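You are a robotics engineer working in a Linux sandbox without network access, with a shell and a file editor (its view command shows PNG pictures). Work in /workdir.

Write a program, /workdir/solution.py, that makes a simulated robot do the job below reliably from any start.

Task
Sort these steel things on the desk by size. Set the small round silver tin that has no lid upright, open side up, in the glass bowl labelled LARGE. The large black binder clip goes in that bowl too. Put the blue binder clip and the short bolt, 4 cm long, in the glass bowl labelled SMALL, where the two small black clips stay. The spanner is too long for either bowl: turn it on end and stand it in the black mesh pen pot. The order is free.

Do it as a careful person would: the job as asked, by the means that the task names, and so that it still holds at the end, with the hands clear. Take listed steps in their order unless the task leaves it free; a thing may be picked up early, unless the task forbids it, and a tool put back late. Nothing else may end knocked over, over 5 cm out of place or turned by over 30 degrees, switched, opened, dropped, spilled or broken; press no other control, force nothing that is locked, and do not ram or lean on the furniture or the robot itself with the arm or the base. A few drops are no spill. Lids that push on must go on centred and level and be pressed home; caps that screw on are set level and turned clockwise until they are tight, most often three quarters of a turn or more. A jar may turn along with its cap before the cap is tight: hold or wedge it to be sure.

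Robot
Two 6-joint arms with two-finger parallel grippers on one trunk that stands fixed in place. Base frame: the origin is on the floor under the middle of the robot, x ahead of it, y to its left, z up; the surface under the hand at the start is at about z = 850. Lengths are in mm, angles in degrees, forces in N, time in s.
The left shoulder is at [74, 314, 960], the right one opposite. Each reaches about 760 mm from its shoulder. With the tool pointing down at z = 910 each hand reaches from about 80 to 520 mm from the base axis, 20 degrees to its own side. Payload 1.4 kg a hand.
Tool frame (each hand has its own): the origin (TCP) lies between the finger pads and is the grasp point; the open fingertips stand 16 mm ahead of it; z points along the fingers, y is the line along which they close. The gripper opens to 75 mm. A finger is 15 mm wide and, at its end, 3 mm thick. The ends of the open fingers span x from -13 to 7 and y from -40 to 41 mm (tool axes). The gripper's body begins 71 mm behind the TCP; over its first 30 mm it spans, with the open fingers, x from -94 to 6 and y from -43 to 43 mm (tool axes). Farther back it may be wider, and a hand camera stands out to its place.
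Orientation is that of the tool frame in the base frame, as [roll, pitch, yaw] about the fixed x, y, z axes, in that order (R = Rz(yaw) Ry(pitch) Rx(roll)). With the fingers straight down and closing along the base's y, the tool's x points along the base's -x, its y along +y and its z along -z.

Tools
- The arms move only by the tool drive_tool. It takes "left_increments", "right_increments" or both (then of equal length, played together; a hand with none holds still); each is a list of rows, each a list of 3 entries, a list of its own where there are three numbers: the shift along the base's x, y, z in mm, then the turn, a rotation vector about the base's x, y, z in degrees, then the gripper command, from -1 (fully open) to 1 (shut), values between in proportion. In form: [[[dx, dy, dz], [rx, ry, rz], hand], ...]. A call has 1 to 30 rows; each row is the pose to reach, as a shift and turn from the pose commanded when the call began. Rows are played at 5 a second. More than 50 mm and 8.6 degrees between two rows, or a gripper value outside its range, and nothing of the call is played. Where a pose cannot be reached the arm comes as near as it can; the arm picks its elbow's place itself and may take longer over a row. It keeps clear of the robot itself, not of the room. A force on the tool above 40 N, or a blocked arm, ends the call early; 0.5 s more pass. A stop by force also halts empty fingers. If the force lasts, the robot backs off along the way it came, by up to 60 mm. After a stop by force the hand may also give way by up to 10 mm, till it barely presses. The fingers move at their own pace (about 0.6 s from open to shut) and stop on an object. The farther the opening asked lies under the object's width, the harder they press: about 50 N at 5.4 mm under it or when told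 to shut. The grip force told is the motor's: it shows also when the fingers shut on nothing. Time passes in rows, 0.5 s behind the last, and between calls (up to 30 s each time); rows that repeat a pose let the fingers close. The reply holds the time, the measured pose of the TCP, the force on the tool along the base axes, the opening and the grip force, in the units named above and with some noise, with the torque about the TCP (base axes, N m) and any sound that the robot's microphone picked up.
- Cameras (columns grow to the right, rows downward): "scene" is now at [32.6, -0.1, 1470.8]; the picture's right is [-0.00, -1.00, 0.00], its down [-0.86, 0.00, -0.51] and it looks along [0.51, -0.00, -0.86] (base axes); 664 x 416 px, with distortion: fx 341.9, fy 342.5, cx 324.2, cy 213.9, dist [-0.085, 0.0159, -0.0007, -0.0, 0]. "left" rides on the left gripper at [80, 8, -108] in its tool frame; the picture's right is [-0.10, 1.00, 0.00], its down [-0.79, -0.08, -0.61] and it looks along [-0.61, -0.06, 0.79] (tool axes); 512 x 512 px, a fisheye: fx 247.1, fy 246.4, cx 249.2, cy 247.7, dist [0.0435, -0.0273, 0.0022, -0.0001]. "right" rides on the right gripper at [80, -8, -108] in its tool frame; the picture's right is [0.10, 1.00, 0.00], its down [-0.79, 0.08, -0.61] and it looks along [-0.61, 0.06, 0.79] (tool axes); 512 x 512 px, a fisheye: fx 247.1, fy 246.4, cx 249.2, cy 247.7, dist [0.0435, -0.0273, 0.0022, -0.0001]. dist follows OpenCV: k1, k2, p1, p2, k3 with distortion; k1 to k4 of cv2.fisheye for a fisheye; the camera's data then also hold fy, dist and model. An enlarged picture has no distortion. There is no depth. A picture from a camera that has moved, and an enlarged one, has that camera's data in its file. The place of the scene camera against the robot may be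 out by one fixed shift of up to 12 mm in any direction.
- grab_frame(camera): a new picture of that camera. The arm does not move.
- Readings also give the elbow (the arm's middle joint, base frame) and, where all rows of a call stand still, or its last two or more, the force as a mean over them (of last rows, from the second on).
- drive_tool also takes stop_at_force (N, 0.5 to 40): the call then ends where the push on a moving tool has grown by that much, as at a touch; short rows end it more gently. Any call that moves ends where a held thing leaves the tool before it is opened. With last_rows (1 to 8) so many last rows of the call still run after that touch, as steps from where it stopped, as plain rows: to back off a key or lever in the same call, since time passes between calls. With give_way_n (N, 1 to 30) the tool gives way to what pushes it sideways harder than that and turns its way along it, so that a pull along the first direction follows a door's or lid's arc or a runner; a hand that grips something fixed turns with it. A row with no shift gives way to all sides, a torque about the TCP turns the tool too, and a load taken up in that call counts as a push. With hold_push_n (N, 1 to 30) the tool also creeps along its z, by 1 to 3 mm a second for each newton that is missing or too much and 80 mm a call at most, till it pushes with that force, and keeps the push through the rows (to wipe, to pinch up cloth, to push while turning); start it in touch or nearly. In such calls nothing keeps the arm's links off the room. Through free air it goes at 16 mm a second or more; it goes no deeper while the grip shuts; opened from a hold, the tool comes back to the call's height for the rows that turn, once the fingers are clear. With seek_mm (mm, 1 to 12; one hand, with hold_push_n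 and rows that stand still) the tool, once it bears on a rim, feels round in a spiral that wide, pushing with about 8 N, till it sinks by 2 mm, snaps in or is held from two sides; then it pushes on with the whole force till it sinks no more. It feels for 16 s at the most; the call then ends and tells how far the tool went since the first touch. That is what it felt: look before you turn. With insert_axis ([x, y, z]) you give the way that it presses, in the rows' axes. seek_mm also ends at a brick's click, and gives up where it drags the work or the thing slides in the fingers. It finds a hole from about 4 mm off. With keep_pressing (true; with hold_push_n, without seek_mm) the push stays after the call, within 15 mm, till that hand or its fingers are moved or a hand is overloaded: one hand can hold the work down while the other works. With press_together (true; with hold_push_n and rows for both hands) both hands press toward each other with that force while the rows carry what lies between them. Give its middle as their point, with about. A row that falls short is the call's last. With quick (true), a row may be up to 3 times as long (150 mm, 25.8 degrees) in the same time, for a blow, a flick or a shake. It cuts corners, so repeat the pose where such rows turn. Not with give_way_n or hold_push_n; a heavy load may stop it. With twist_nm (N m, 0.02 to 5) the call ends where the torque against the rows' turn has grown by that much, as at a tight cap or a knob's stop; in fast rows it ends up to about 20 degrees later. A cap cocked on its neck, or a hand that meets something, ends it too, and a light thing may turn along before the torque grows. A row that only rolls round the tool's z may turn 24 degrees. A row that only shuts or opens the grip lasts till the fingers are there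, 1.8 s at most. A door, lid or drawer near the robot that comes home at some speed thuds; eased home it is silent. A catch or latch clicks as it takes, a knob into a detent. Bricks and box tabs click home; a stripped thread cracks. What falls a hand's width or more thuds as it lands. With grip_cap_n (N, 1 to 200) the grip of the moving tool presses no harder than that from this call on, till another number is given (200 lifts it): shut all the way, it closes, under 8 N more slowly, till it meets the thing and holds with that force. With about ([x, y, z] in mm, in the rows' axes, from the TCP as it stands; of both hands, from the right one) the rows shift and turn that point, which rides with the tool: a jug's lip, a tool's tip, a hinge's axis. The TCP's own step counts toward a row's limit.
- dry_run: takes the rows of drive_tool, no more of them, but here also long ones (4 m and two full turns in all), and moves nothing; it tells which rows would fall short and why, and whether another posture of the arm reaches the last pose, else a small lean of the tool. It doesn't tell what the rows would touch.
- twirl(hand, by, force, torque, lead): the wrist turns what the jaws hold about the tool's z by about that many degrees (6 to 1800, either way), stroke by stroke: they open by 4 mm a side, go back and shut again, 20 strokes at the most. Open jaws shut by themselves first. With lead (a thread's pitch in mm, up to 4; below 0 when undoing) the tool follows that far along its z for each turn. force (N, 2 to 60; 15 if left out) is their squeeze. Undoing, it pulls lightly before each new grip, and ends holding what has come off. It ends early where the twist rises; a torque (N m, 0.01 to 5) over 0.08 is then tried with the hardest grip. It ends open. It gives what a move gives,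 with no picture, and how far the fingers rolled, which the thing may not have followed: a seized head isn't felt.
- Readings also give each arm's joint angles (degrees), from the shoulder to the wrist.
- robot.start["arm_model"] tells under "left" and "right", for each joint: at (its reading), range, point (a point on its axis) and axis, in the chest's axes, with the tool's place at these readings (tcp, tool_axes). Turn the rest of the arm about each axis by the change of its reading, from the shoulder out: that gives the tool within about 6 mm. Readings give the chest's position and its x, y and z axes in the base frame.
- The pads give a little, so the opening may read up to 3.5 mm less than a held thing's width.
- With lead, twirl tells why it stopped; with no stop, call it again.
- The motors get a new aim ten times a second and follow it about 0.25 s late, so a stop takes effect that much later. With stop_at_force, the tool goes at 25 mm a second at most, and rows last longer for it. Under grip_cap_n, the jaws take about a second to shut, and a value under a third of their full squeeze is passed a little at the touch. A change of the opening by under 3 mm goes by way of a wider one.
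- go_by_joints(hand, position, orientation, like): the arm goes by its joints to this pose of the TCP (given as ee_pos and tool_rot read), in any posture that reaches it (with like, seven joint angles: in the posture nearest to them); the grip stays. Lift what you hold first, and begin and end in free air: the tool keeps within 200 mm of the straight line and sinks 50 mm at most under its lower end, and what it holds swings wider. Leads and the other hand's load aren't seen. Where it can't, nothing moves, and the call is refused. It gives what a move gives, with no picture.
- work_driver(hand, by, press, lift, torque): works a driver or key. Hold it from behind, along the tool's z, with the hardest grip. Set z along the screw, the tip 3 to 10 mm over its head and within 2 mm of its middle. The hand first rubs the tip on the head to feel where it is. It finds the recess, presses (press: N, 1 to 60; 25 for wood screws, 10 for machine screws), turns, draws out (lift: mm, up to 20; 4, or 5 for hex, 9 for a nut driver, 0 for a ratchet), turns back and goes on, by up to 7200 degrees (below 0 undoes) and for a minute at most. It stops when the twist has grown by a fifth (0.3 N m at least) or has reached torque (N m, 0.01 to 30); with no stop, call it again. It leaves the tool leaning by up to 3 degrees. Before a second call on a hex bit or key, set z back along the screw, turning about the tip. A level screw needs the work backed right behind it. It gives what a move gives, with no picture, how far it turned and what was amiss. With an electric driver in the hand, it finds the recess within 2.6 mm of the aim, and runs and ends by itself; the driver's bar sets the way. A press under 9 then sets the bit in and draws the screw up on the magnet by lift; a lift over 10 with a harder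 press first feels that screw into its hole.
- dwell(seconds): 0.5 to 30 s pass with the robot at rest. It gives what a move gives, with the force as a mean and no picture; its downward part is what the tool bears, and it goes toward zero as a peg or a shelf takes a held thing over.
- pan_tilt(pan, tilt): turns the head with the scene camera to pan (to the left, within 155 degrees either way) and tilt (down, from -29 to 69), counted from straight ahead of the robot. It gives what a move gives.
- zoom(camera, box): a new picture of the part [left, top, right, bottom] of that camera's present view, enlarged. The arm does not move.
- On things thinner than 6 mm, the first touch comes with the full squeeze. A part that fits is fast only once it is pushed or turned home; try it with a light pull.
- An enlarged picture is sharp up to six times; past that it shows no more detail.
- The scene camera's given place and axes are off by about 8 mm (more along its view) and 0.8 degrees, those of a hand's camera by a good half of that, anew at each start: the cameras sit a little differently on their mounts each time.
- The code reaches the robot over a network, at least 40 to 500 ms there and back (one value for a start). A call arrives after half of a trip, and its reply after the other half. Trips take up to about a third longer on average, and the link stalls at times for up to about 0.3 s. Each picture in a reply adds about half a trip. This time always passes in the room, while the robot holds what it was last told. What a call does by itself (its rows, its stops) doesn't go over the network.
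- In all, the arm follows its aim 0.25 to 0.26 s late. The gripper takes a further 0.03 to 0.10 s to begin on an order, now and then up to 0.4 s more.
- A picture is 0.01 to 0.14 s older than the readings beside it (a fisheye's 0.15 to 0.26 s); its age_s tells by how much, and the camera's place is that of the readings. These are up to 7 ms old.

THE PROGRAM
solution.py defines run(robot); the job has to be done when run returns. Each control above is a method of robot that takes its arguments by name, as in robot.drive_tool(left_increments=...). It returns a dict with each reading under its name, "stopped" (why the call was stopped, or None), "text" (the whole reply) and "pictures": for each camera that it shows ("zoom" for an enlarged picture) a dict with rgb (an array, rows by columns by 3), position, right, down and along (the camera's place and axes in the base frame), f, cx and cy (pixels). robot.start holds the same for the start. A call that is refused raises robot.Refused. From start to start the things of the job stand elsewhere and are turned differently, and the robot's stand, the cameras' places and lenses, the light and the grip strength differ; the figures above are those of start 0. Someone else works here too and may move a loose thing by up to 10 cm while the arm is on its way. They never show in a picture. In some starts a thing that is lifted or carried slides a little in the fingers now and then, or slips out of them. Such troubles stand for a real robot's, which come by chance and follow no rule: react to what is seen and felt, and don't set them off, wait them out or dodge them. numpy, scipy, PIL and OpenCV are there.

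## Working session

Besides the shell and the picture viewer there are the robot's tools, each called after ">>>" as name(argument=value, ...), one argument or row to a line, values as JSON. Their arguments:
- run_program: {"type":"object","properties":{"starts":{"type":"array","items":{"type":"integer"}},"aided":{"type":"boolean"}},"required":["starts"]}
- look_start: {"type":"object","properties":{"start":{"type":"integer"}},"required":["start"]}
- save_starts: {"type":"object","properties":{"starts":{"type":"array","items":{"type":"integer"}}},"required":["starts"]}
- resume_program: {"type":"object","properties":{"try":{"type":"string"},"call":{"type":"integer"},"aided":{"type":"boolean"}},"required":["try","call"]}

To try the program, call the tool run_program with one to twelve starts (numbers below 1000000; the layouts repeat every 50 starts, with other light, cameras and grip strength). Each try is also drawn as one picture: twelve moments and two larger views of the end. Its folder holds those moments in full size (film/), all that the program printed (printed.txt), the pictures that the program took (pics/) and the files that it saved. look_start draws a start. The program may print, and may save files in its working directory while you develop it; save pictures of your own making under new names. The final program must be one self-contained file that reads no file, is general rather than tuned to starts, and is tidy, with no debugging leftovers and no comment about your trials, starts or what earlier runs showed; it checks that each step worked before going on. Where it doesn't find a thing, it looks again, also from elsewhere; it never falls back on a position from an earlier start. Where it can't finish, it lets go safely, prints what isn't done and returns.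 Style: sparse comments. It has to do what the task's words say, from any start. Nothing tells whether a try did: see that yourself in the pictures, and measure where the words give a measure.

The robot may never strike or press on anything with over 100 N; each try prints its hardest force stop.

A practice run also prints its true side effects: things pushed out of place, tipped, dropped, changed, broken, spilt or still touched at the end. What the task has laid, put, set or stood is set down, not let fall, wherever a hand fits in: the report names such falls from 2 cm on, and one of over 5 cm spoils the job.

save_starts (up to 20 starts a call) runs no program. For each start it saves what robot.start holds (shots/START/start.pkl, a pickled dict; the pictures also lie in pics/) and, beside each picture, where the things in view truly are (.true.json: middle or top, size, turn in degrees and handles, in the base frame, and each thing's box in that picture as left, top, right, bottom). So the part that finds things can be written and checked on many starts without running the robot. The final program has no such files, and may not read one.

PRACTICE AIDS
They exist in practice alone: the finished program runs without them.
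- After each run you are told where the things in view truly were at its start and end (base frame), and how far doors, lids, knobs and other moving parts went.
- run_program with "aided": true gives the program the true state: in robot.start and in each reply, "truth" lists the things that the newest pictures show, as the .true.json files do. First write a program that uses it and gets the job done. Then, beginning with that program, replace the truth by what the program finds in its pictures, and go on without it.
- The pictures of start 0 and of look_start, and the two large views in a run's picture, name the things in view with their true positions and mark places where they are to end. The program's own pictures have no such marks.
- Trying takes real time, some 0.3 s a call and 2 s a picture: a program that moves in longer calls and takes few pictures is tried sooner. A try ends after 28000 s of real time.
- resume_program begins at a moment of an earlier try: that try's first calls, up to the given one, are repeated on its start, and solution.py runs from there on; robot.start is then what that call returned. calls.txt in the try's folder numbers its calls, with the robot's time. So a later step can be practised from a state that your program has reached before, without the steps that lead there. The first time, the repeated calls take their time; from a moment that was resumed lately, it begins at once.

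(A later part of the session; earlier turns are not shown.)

```bash
cd /workdir; cat src/p6_job.py
```

```text
# ---------------------------------------------------------------- the job

GOALS = {"tin": "LARGE", "large clip": "LARGE", "blue clip": "SMALL", "bolt": "SMALL", "spanner": "pot"}
SQUEEZE = {"tin": 25, "large clip": 30, "blue clip": 25, "bolt": 35, "spanner": 200}
ATTEMPTS = 6
SEARCHES = 3
ROUNDS = 30


class Job:
    def __init__(self, robot):
        self.robot, self.desk = robot, Desk(robot)
        self.arms = {side: Arm(robot, side, self.desk) for side in ("left", "right")}
        self.places, self.contents, self.done = {}, {}, set()
        self.attempts, self.failed = dict.fromkeys(GOALS, 0), {kind: [] for kind in GOALS}
        self.misses, self.doubted = dict.fromkeys(GOALS, 0), set()

    def use(self, arm):
        """Gives one arm the desk to itself."""
        for other in self.arms.values():
            if other is not arm:
                other.park()
        return arm

    def carrier(self):
        return next((arm for arm in self.arms.values() if arm.load is not None), None)

    def loose(self):
        """The kinds that are neither in their place nor in a hand."""
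        held = self.carrier() and self.carrier().load.kind
        return [kind for kind in GOALS if kind not in self.done and kind != held]

    def pending(self):
        """The kinds that are still worth a try, those that were not found last."""
        return sorted((kind for kind in self.loose() if self.attempts[kind] < ATTEMPTS and self.misses[kind] < SEARCHES),
                      key=self.misses.get)

    # looking

    def survey(self):
        self.use(None)
        self.desk.survey(self.loose())
        self.desk.filled &= "spanner" not in self.desk.things
        truth_check(self)  #D

    def prepare(self):
        """Calibrates the arms and tells the bowls apart: SMALL is the one that holds the black clips."""
        for side, arm in self.arms.items():
            if not arm.calibrated:
                self.use(arm).calibrate()
            self.inspect(side)
        large, small = sorted(self.arms, key=lambda side: self.contents[side].black)
        self.places = {"SMALL": small, "LARGE": large, "pot": "pot"}

    def track(self, view, place):
        """Updates a vessel's place from a picture."""
        known = self.desk.vessels[place]
        found = fit_rim(view, known)
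        note("  rim", place, (found.at - known.at)[:2].round(1), round(found.score, 2), round(found.seen, 2))  #D
        if found.seen > 0.3 and found.score < 0.35:
            self.doubt(place, f"the rim of a {known.kind} is not where it was")
        elif found.seen > 0.3:
            known.at = found.at

    def doubt(self, subject, complaint):
        """Asks for a new survey, unless the last one has already found the subject where it is now taken to be."""
        at = {**self.desk.vessels, **self.desk.things}[subject].at
        if not any(name == subject and np.linalg.norm(at - place) < 6 for name, place in self.doubted):
            self.doubted.add((subject, tuple(at)))
            raise Setback(complaint)

    def inspect(self, place):
        """Looks into a bowl from above and notes what lies in it."""
        arm, bowl = self.use(self.arms[place]), self.desk.vessels[place]
        arm.open(STROKE)
        q = arm.viewpoint(bowl.at, 200, np.arange(-140, 141, 20))
        if q is None:
            raise Setback("no view into a bowl was found")
        arm.travel(q)
        view = arm.look()
        self.track(view, place)
        self.contents[place] = Contents(view, bowl)
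        note("  inspect", place, round(self.contents[place].tin.score, 2), self.contents[place].black)  #D
        return self.contents[place]

    def heap(self, place):
        """What lies in a vessel, as obstacles; a bowl that has moved is looked into again."""
        if place == "pot":
            return []
        if np.linalg.norm(self.contents[place].at - self.desk.vessels[place].at) > 4 and self.carrier() is None:
            self.inspect(place)
        return self.contents[place].placed(self.desk.vessels[place].at)

    def confirm(self, kind):
        """Looks whether a thing is in its vessel."""
        place = self.places[GOALS[kind]]
        if place == "pot":
            self.use(None)
            sign = self.desk.pot_change() if self.desk.filled else 0
        else:
            before, now = self.contents[place], self.inspect(place)
            sign = now.tin.score if kind == "tin" else now.change(before)
        note("  sign", kind, sign)  #D
        if sign > SIGNS[kind]:
            self.done.add(kind)
        return kind in self.done

    def search(self, kind):
        """Looks for what the scene camera does not find: in its vessel, then over the desk with the hand cameras."""
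        desk = self.desk
        if self.confirm(kind):
            return
        for side in sorted(self.arms, key=lambda side: side != self.places[GOALS[kind]]):
            arm, bowl = self.arms[side], desk.vessels[side].at
            out = np.array([0, 130 * arm.sign, 0])
            for target in (bowl + out / 3 + [60, 0, 0], desk.vessels["pot"].at + [60, 0, 0], bowl + out - [90, 0, 0], bowl - [130, 0, 0]):
                q = arm.viewpoint(target, 240, np.arange(-140, 141, 20))
                if q is not None:
                    self.use(arm).travel(q)
                    desk.find_things(arm.look(), [kind])
                    if kind in desk.things:
                        return
        self.misses[kind] += 1

    def check_vessels(self, arm):
        """Makes sure, by the scene camera and by the hand's, that the vessels are still where the map has them."""
        desk = self.desk
        hand = arm.look()
        scene = desk.enlarge(np.mean([vessel.at for vessel in desk.vessels.values()], 0) + 60 * UP, 0.42).moved(desk.error)
        scene.hide(arm.outline(), 6)
        keep("check", scene, *desk.vessels.values())  #D
        for place, vessel in desk.vessels.items():
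            steep = unit(vessel.at + vessel.height * UP - hand.eye)[2] < -0.5
            fits = [fit for fit in (fit_rim(view, vessel) for view in [scene, hand][:1 + steep]) if fit.seen > 0.3]
            note("  vessel", place, steep, [(round(f.score, 2), round(f.seen, 2), round(np.linalg.norm(f.at - vessel.at), 1)) for f in fits])  #D
            if fits and max(fit.score for fit in fits) < 0.33:
                self.doubt(place, f"the rim of a {vessel.kind} is not where it was")

    def check_neighbours(self, view, target):
        """Makes sure that what lies near a thing is still where the map has it."""
        for thing in self.desk.things.values():
            if thing is not target and np.linalg.norm(thing.at - target.at) < 120 + thing.reach:
                fit = self.desk.measure(view, thing, 5, 5)
                note("  near", thing.kind, round(fit.score, 2), round(fit.seen, 2))  #D
                if fit.seen > 0.8 and fit.score < 0.12:
                    self.doubt(thing.kind, f"the {thing.kind} is not where it was")

    # moving things

    def hover(self, arm, p, R, height):
        """Brings the hand over a pose, first above the vessels and then as low as is safe, and looks."""
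        q = arm.solve(p, R)[0][0]
        for extra in (0, 15, 30, 50, 75):
            low = arm.column(q, p[2] + height + extra)[-1]
            points = carried(arm.body(), *arm.poses(low))
            if clearance(points, self.desk.obstacles())[0] > 13:
                break
        high = arm.column(low, p[2] + height + extra + DESK + CRUISE - points[..., 2].min())[-1]
        self.use(arm).travel(high)
        self.check_vessels(arm)
        arm.descend(low)
        return arm.look()

    def plan(self, thing):
        place = self.places[GOALS[thing.kind]]
        for arms in ([arm for side, arm in self.arms.items() if place in (side, "pot")], self.arms.values()):
            plan = plan_transfer(arms, thing, self.desk.vessels[place], self.heap(place), self.desk.obstacles(),
                                 self.failed[thing.kind])
            if plan is not None:
                note("pick", thing.kind, plan[0].side, describe(plan[1]), "->", describe(plan[2]))  #D
                return plan[:2]
        raise Setback(f"no way to move the {thing.kind} was found")

    def pick(self, kind):
        desk = self.desk
        for _ in range(3):
            thing = desk.things[kind]
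            arm, grasp = self.plan(thing)
            self.use(arm).open(grasp.opening)
            view = self.hover(arm, grasp.p, grasp.R, max(42, 105 - (grasp.R @ arm.mount[0])[2]))
            seen = desk.measure(view, thing, 16, 14)
            note("  seen", (seen.at - thing.at)[:2].round(1), round(seen.yaw - thing.yaw, 1), round(seen.score, 2), round(seen.seen, 2))  #D
            keep("hover", view, seen)  #D
            if seen.score < 0.8 * LEAST_FIT[kind]:
                self.failed[kind] += [grasp.R] * (self.attempts[kind] > 1)
                raise Setback(f"the {kind} is not where it was")
            self.check_neighbours(view, thing)
            desk.things[kind] = seen
            if np.linalg.norm(seen.at - thing.at) < 7 and abs(seen.yaw - thing.yaw) < 8:
                break
        else:
            raise Setback(f"the {kind} could not be pinned down")
        twist = turn((seen.yaw - thing.yaw) * UP)
        p, R = seen.at + twist @ (grasp.p - thing.at), twist @ grasp.R
        arm.settle(p, R)
        short = arm.lower(p, R, 0 if kind == "tin" else 5)
        note("  down", round(short, 1), (arm.pose()[0] - p).round(1), turn_between(arm.pose()[1], R).round(1))  #D
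        if short > 4.5:
            self.failed[kind].append(R)
            raise Setback(f"the fingers met something over the {kind}")
        arm.shut(SQUEEZE[kind])
        note("  width", arm.width)  #D
        if not -4.5 < arm.width - grasp.load.width < 5.5:
            arm.open(grasp.opening)
            self.failed[kind].append(R)
            raise Setback(f"the grip on the {kind} failed")
        arm.load, arm.load.source = grasp.load, (arm.pose()[0], R)
        del desk.things[kind]
        arm.rise(30, 0.3)
        self.check_grip(arm)

    def check_grip(self, arm):
        if not arm.holding():
            raise Setback(f"the {arm.load.kind} is no longer in the fingers")

    def deliver(self, arm):
        desk, kind = self.desk, arm.load.kind
        place = self.places[GOALS[kind]]
        vessel = desk.vessels[place]
        release = plan_release(arm, arm.load, vessel, self.heap(place), desk.obstacles())
        if release is None:
            self.failed[kind].append(arm.load.source[1])
            self.put_back(arm)
            raise Setback(f"no way to set the {kind} down was found")
        before = vessel.at
        bottom = carried(arm.body(), release.p, release.R)[:, 2].min()
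        view = self.hover(arm, release.p, release.R, DESK + vessel.height + 24 - bottom)
        self.check_grip(arm)
        keep("over", view)  #D
        if place == "pot":  #D
            keep("overpot", desk.enlarge(vessel.at + 170 * UP, 0.3).moved(desk.error), vessel)  #D
        self.track(view, place)
        p = release.p + vessel.at - before
        arm.settle(p, release.R)
        short = arm.lower(p, release.R, 6 if place == "pot" else 0)
        note("  set", describe(release), round(short, 1), (arm.pose()[0] - p).round(1), turn_between(arm.pose()[1], release.R).round(1), arm.width)  #D
        self.check_grip(arm)
        if short > (25 if place == "pot" else 12):
            raise Setback(f"the {kind} met something on its way down")
        arm.open(release.opening)
        arm.load = None
        if place == "pot":
            arm.back_off()
            arm.rise(25)
            desk.filled = True
        else:
            arm.climb(DESK + vessel.height + 40)
        if not self.confirm(kind):
            raise Setback(f"the {kind} was not seen in its place")

    def put_back(self, arm):
        """Sets what the hand holds down where it was taken."""
        p, R = arm.load.source
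        self.hover(arm, p, R, 42)
        arm.settle(p, R)
        if arm.lower(p, R) > 15:
            raise Setback(f"the {arm.load.kind} could not be put back")
        arm.open(arm.width + 14)
        arm.load = None
        arm.climb(p[2] + 60)

    def recover(self):
        """Gets the hands out of wherever they are; what is still held stays held."""
        for arm in self.arms.values():
            if not arm.parked:
                arm.read(self.robot.dwell(seconds=0.5))
                if arm.load is not None and not arm.holding():
                    arm.load = None
                arm.climb(arm.pose()[0][2] + 60)
                if arm.load is None:
                    arm.open(STROKE)

    def work(self):
        """One round: map the desk and move one thing."""
        self.survey()
        if not self.places:
            self.prepare()
            self.survey()
        arm = self.carrier()
        kind = arm.load.kind if arm else self.pending()[0]
        if arm is None and kind not in self.desk.things:
            self.search(kind)
            if kind not in self.desk.things:
                return
        self.attempts[kind] += 1
        if arm is None:
            self.pick(kind)
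        elif self.attempts[kind] % 3 == 0:
            self.failed[kind].append(arm.load.source[1])
            self.put_back(arm)
            raise Setback(f"the {kind} needs another grip")
        self.deliver(self.carrier())

    def finish(self):
        for _ in range(3):
            try:
                if self.carrier() is not None:
                    self.put_back(self.carrier())
                self.use(None)
                break
            except (Setback, self.robot.Refused) as trouble:
                print(f"Clearing the hands: {trouble}.")
        for kind in GOALS:
            if kind not in self.done:
                print(f"Not done: the {kind} has not been seen in its place.")

    def run(self):
        troubled = False
        for _ in range(ROUNDS):
            try:
                if troubled:
                    self.recover()
                troubled = False
                if self.carrier() is None and not self.pending():
                    break
                self.work()
            except (Setback, self.robot.Refused) as trouble:
                print(f"Looking again: {trouble}.")
                troubled = True
        self.finish()


def run(robot):
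    robot = Recorder(robot)  #D
    Job(robot).run()
    robot.finish()  #D
```

```bash
cd /workdir; cat src/p4_arm.py
```

```text
# ---------------------------------------------------------------- the arms

# joint zeros (6), base shift (3), camera shift (3) and turn (3), give of four joints per N m
SPREAD = np.array([1.5, 1.5, 1.5, 4, 1.5, 4, 15, 15, 10, 5, 5, 5, 0.6, 0.6, 0.6, 0.08, 0.1, 0.3, 0.6])
TYPICAL = np.concatenate([np.zeros(15), [0.1, 0.15, 0.4, 0.8]])
LINK_MASSES = (1.5, 1.0, 0.45, 0.4, 0.75)
CRUISE = 112
# the arm does not follow its aim well with the elbow or the wrist nearly in line
SINGULAR = np.array([[0, 0], [0, 0], [29, 0], [0, 0], [10, -10], [0, 0]])


def retreat(R):
    """The shifts by which the hand leaves a standing thing."""
    return np.array([up * UP - back * R[..., 2] for back, up in ((10, 4), (20, 9), (30, 16), (36, 30), (40, 55))])


class Arm:
    """One arm. Poses are true poses on the map; joint angles are as the motors read them."""

    def __init__(self, robot, side, desk):
        self.robot, self.side, self.desk = robot, side, desk
        self.sign = 1 if side == "left" else -1
        self.chain = Chain(robot.start["arm_model"][side], np.array(robot.start["chest position"]))
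        self.limits = self.chain.limits + SINGULAR
        self.read(robot.start)
        self.aim, self.opening, self.load, self.parked = self.q, STROKE, None, False
        camera, (p, R) = View(robot.start["pictures"][side]), self.reported
        self.mount = R.T @ (camera.eye - p), R.T @ camera.axes
        self.fit, self.sightings, self.tips, self.calibrated = TYPICAL.copy(), [], None, False

    def read(self, reply):
        self.reported = (np.array(reply[f"{self.side}_ee_pos"]),
                         Rotation.from_euler("xyz", reply[f"{self.side}_tool_rot"], degrees=True).as_matrix())
        self.q = self.chain.inverse(*self.reported, np.array(reply[f"{self.side}_joint angles"])[JOINTS])[0][0]
        self.width = reply[f"{self.side}_width"]

    # kinematics

    def offsets(self, q, fit):
        """How far the joints truly stand from their readings."""
        tcp, tool, pivots, axes = self.chain.forward(q)
        centres = [(pivots[:, 1] + pivots[:, 2]) / 2, (pivots[:, 2] + pivots[:, 3]) / 2, pivots[:, 3], pivots[:, 4],
                   (pivots[:, 5] + tcp) / 2 - 20 * tool[:, :, 0]]
        torque = np.zeros((len(tcp), 6))
        for link, (mass, centre) in enumerate(zip(LINK_MASSES, centres), 2):
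            moment = np.cross(centre[:, None] - pivots[:, :link], -UP) * mass * 9.81e-3
            torque[:, :link] += (moment * axes[:, :link]).sum(2)
        return fit[:6] + torque * np.pad(fit[15:], 1)

    def poses(self, q, fit=None):
        fit = self.fit if fit is None else fit
        p, R = self.chain.forward(q + self.offsets(q, fit))[:2]
        return p + fit[6:9], R

    def pose(self):
        return [part[0] for part in self.poses(self.q)]

    def camera_mount(self, fit):
        return self.mount[0] + fit[9:12], turn(fit[12:15]) @ self.mount[1]

    def solve(self, p, R, seed=None, weight=4.0):
        """Joint angles for true poses, and how many degrees each keeps from the limits (below 0: out of reach)."""
        limits = self.limits + self.offsets(self.q, self.fit).T + [1.5, -1.5]
        q, short = self.chain.inverse(p - self.fit[6:9], R, seed, limits, weight)
        q = q - self.offsets(q - self.fit[:6], self.fit)
        spare = np.minimum(q - self.limits[:, 0], self.limits[:, 1] - q).min(1)
        return q, np.where(short < 0.5, spare, -short)

    def holding(self):
        return -5 < self.width - self.load.width < 6

    def body(self):
        points = hand_points(round(self.width))
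        return points if self.load is None else np.vstack([points, self.load.points])

    def hulls(self, q):
        """The hand and its load as convex parts on the map."""
        hulls = hand_hulls(self.width) + ([] if self.load is None else self.load.hulls)
        return [carried(hull, *self.poses(q))[0] for hull in hulls]

    def outline(self):
        """The whole arm as convex parts on the map."""
        pivots = self.chain.forward(self.q + self.offsets(self.q, self.fit))[2][0] + self.fit[6:9]
        girth = block(*[(-42, 42)] * 3)
        links = [np.vstack([a + girth, b + girth]) for a, b in zip(pivots[1:-1], pivots[2:])]
        return [*links, carried(CAMERA_HULL, *self.pose()), *self.hulls(self.q)]

    # motion

    def play(self, path, **options):
        """Sends joint aims as rows."""
        self.parked = False
        path = np.clip(np.atleast_2d(path), *(self.chain.limits + 0.9 * SINGULAR + [0.5, -0.5]).T)
        for first in range(0, len(path), 28):
            part = path[first:first + 28]
            p, R = self.chain.forward(np.vstack([self.aim, part]))[:2]
            rows = [[(p[k] - p[0]).tolist(), turn_between(R[k], R[0]).tolist(), 1 - 2 * self.opening / STROKE]
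                    for k in range(1, len(p))]
            reply = self.robot.drive_tool(**{f"{self.side}_increments": rows}, **options)
            self.read(reply)
            trouble = reply["stopped"] or next((key for key in reply if "out of reach" in key), None)
            self.aim = self.q if trouble else part[-1]
            if trouble:
                raise Setback(f"the {self.side} arm stopped: {trouble}")

    def follow(self, path, pace=1.0):
        """Moves the aim through a joint path at an even speed, easing in and out."""
        path = np.vstack([self.aim, path])
        path = np.vstack([np.linspace(a, b, int(np.abs(b - a).max()) + 2)[1:] for a, b in zip(path[:-1], path[1:])])
        path = np.vstack([self.aim, path])
        p, R = self.chain.forward(path)[:2]
        lengths = np.maximum.reduce([np.linalg.norm(np.diff(p, axis=0), axis=1) / 36, np.abs(np.diff(path, axis=0)).max(1) / 7,
                                     np.linalg.norm(turn_between(R[1:], R[:-1]), axis=1) / 7])
        clock = np.append(0, np.cumsum(lengths + 1e-9)) / pace
        count = int(clock[-1] + 0.5) + 1 + 2 * (clock[-1] > 2)
        speed = np.minimum(np.minimum(np.arange(count), np.arange(count)[::-1]) * 0.3 + 0.4, 1)
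        moments = np.cumsum(speed) / speed.sum() * clock[-1]
        self.play(np.column_stack([np.interp(moments, clock, joint) for joint in path.T]))

    def column(self, q, top):
        """The joint path straight up from a posture; where a joint runs out, the hand leans."""
        p, R = (part[0] for part in self.poses(q))
        heights = np.arange(top - p[2], 0, -15)[::-1]
        if not len(heights):
            return q[None]
        return np.vstack([q, self.solve(p + heights[:, None] * UP, R, q, 0.3)[0]])

    def rise(self, height, pace=0.5):
        self.follow(self.column(self.q, self.pose()[0][2] + height), pace)

    def climb(self, top):
        """Rises straight up out of a tight place, in steps that are corrected sideways."""
        p, R = self.pose()
        for step in (6, 10, 14):
            self.steer(np.append(p[:2], min(self.pose()[0][2] + step, top)), R)
        self.rise(max(top - self.pose()[0][2], 0.0))

    def back_off(self):
        """Draws the open fingers back and up from a thing that stands between them."""
        p, R = self.pose()
        self.follow(self.solve(p + retreat(R), R, self.q, 1.0)[0] + self.aim - self.q, 0.3)

    def route(self, goal):
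        """Up, across and down, no higher than it takes to stay well clear of everything."""
        ends, body, ways = self.poses(np.array([self.q, goal]))[0][:, 2], self.body(), []
        least = CRUISE if self.load is None and np.abs(goal - self.q).max() > 12 else 30
        for top in (0, *(ends.max() + np.array([0, 20, 40, 65, 90, 120, 160, 200, 250]))):
            up, down = self.column(self.q, top), self.column(goal, top)[::-1]
            across = np.linspace(up[-1], down[0], int(np.abs(down[0] - up[-1]).max() / 1.5) + 2)
            points = carried(body, *self.poses(across))
            gap = min(clearance(points, self.desk.obstacles()).min(), points[..., 2].min() - DESK - least + 22)
            ways.append((gap, (up, across, down)))
            if gap > 22:
                break
        gap, way = max(ways, key=lambda way: way[0])
        if gap < 10:
            raise Setback(f"the {self.side} arm found no free way")
        return way

    def travel(self, goal):
        up, across, down = self.route(goal)
        pace = 1.0 if self.load is None else 0.7
        if len(up) > 1:
            self.follow(up, 0.7 * pace)
        self.follow(across, pace)
        if len(down) > 1:
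            self.follow(down + (self.aim - self.q) / 2, 0.6 * pace)

    def descend(self, goal):
        down = self.column(goal, self.pose()[0][2])[::-1]
        self.follow(down + (self.aim - self.q) / 2, 0.5)

    def steer(self, p, R):
        """Moves the aim by what the hand still lacks of a pose."""
        self.follow(self.aim + self.solve(p, R, self.q, 0.5)[0] - self.q, 0.4)

    def settle(self, p, R):
        """Brings the hand over a point; its height matters little."""
        for _ in range(5):
            at = self.pose()[0]
            if np.linalg.norm((p - at)[:2]) < 1.5:
                break
            self.steer(np.append(p[:2], at[2]), R)

    def lower(self, p, R, feel=0.0):
        """Sinks straight down to a pose, and on by feel, unless the hand meets something; tells how far above it stays.

        Friction lets the aim run ahead of the hand, so a halt well above the pose has to last to count as a touch.
        """
        stalled, slack = 0.0, 14.0
        for _ in range(70):
            height = self.pose()[0][2] - p[2]
            lag = self.pose()[0][2] - self.poses(self.aim)[0][0, 2]
            if stalled > 3.5 + 4 * max(height - 1, 0) and lag > feel - 1 or stalled > 6 and lag > slack + 6 or height + feel < 0.8:
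                break
            step = min(np.clip(0.6 * (height - 6), 2, 15), max(height + feel, 1.2), 15 if stalled < 1 else 3)
            self.steer(p + (height - step) * UP, R)
            sunk = height - (self.pose()[0][2] - p[2])
            if sunk > 0.4 * step:
                stalled, slack = 0.0, max(slack, lag)
            else:
                stalled += step - sunk
            note("   lower", round(step, 1), round(sunk, 1), round(lag, 1), (self.pose()[0] - p).round(1), turn_between(self.pose()[1], R).round(1), level=2)  #D
        at, axes = self.pose()
        self.play(self.solve(at - (1.5 + 0.7 * feel) * UP, axes, self.q, 0.5)[0])
        return self.pose()[0][2] - p[2]

    def open(self, opening):
        if self.opening != opening:
            self.opening = opening
            self.play(self.aim)

    def shut(self, force):
        self.opening = 0.0
        self.play([self.aim] * 4, grip_cap_n=force)

    def park(self):
        if self.parked:
            return
        if not self.desk.vessels:
            self.rise(max(0.0, DESK + 170 - self.pose()[0][2]), 0.8)
        goal = self.solve(np.array([272, 512 * self.sign, DESK + 170]), attitude(45 * self.sign, 15))[0][0]
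        self.travel(goal)
        self.parked = True

    # sight

    def place_camera(self, view, q, fit):
        (p,), (R,) = self.poses(q, fit)
        eye, axes = self.camera_mount(fit)
        other = copy.copy(view)
        other.eye, other.axes = p + R @ eye, R @ axes
        return other

    def picture(self):
        """A picture of the hand camera at its best known place, with the hand masked out."""
        self.read(self.robot.dwell(seconds=0.5))
        view = View(self.robot.grab_frame(camera=self.side)["pictures"][self.side])
        R = view.axes @ self.mount[1].T
        q = self.chain.inverse(view.eye - R @ self.mount[0], R, self.q)[0][0]
        view = self.place_camera(view, q, self.fit)
        view.hide(self.hulls(q), 8 if self.calibrated else 16)
        view.q = q
        return view

    def look(self):
        """A picture registered on the map; each one that fits refines the arm's calibration."""
        view, atlas = self.picture(), self.desk.atlas
        placed, information, quality = atlas.register(view) if len(self.sightings) > 1 else (view, None, 0.0)
        if quality < 0.5 and len(self.sightings) < 4:
            errors = combinations((-4.5, 0, 4.5, 9), (-9, -4.5, 0, 4.5, 9)).T / (1 + len(self.sightings))
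            guesses = [self.place_camera(view, view.q + [0, 0, 0, bend, 0, twist], self.fit) for bend, twist in errors]
            for guess in atlas.locate(guesses)[:4]:
                placed, information, quality = max((placed, information, quality), atlas.register(guess), key=lambda r: r[2])
                if quality > 0.55:
                    break
        note("  look", self.side, round(quality, 2), (placed.eye - view.eye).round(1), turn_between(placed.axes, view.axes).round(1))  #D
        odd = self.calibrated and np.linalg.norm(turn_between(placed.axes, view.axes)) > 3
        if quality < 0.45 or (odd and quality < 0.7):
            return view
        spread = 4 * np.linalg.inv(information) + np.diag([0.5] * 3 + [0.15] * 3) ** 2
        self.sightings.append((view.q, placed.eye, placed.axes, np.linalg.cholesky(np.linalg.inv(spread)).T))
        self.refit()
        fitted = self.place_camera(view, view.q, self.fit)
        lever = self.poses(view.q)[0][0] - fitted.eye
        rest = placed.eye - fitted.eye + (placed.axes @ fitted.axes.T - np.eye(3)) @ lever
        effect = np.hstack([np.eye(3), np.radians(np.cross(np.eye(3), lever)).T])
        doubt = 4 * effect @ np.linalg.inv(information) @ effect.T
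        self.fit[6:9] += np.clip(np.linalg.solve(np.eye(3) + 1.6 * doubt, rest), -4, 4)
        note("  rest", rest.round(1), level=2)  #D
        return placed

    def refit(self):
        q, eyes, axes, weights = (np.array(part) for part in zip(*self.sightings))
        weights[-1] *= 1.5

        def misfit(x):
            fit = TYPICAL + x * SPREAD
            (p, R), (eye, mount) = self.poses(q, fit), self.camera_mount(fit)
            errors = np.hstack([p + R @ eye - eyes, turn_between(R @ mount, axes)])
            parts = [(weights @ errors[..., None]).ravel(), x]
            if self.tips is not None:
                view, pixels, points = self.tips
                view.eye, view.axes = eye, mount
                parts.append((view.project(points) - pixels).ravel() / 1.5)
            return np.concatenate(parts)

        result = least_squares(misfit, (self.fit - TYPICAL) / SPREAD, loss="soft_l1", f_scale=2.5)
        self.fit = TYPICAL + result.x * SPREAD
        note("  refit", len(q), round(result.cost), self.fit.round(1), level=2)  #D

    def find_tips(self, views):
        """The fingertips are where the part that stays dark in all pictures ends."""
        view = copy.copy(views[0])
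        view.eye, view.axes = self.camera_mount(self.fit)
        lightest = np.max([v.bright - np.percentile(v.bright, 80) for v in views], 0)
        points, pixels = FINGERTIP + np.outer([-1, 1], [0, self.width / 2 + 1.5, 0]), []
        for column, row in np.rint(view.project(points)).astype(int):
            window = cv2.resize(lightest[row - 25:row + 35, column - 25:column + 25], None, fx=4, fy=4)
            _, labels = cv2.connectedComponents(np.uint8(window < np.percentile(window, (4, 70)).mean()))
            cells = np.argwhere(labels == np.bincount(labels[-1], minlength=2)[1:].argmax() + 1)
            if not len(cells) or cells[0, 0] == 0:
                return
            pixels.append((cells[cells[:, 0] < cells[0, 0] + 6].mean(0)[::-1] - 1.5) / 4 + [column - 25, row - 25])
        note("  tips", (np.array(pixels) - view.project(points)).round(1).tolist())  #D
        self.tips = view, np.array(pixels), points
        self.refit()

    def viewpoint(self, target, height, yaws, margin=0.0):
        """A posture, higher than the vessels, from which the camera sees a place from as straight above as can be."""
        yaw, pitch, roll, dx, dy = combinations(yaws, (0, 12, 24, 36), (-25, 0, 25), (-180, -130, -90, -55, -25, 0),
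                                                (-100, -50, 0, 50, 100))
        R, (eye, axes) = attitude(yaw, pitch, roll), self.camera_mount(self.fit)
        offset = np.column_stack([dx, dy, np.full_like(dx, height)])
        p = target + offset - R @ eye
        sight = np.einsum("nij,ni->nj", R @ axes, -unit(offset))
        cost = np.hypot(dx, dy) + 0.4 * np.abs(roll) + 300 * np.maximum(np.abs(sight[:, 0]) - 0.4, 0)
        cost += 400 * np.maximum(np.abs(sight[:, 1] + 0.42) - 0.12, 0)
        for batch in np.array_split(np.argsort(cost), len(cost) // 150):
            q, spare = self.solve(p[batch], R[batch])
            points = carried(self.body(), p[batch] - margin * UP, R[batch])
            good = (spare > 4) & (clearance(points, self.desk.obstacles()) > 12) & (points[..., 2].min(1) > DESK + CRUISE)
            if good.any():
                return q[good.argmax()]
        return None

    def calibrate(self):
        """Looks at the desk from several postures until the arm's errors are known."""
        vessels = sorted((vessel.at for vessel in self.desk.vessels.values()), key=lambda at: -self.sign * at[1])
        near, middle, views = vessels[0], vessels[1], []
        stations = [((near + middle) / 2 - [70, 0, 0], 260, 0), (near - [70, 0, 0], 250, -80), (middle - [60, 0, 0], 240, 70),
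                    (near - [20, 0, 0], 205, 0), (near - [130, 0, 0], 205, 75), (middle - [130, 0, 0], 205, -40),
                    (near - [100, 0, 0], 260, 30), (middle - [100, 0, 0], 270, 0)]
        for target, height, twist in stations:
            ahead = target - self.chain.pivots[0]
            yaw = np.degrees(np.arctan2(ahead[1], ahead[0])) + self.sign * twist
            q = self.viewpoint(target, height, yaw + np.array([-12, 0, 12]), 0 if self.sightings else 28)
            if q is not None:
                self.travel(q)
                views.append(self.look())
            if len(self.sightings) >= 5:
                break
        if len(self.sightings) < 3:
            raise Setback(f"the {self.side} arm could not be calibrated")
        self.find_tips(views)
        self.calibrated = True
```

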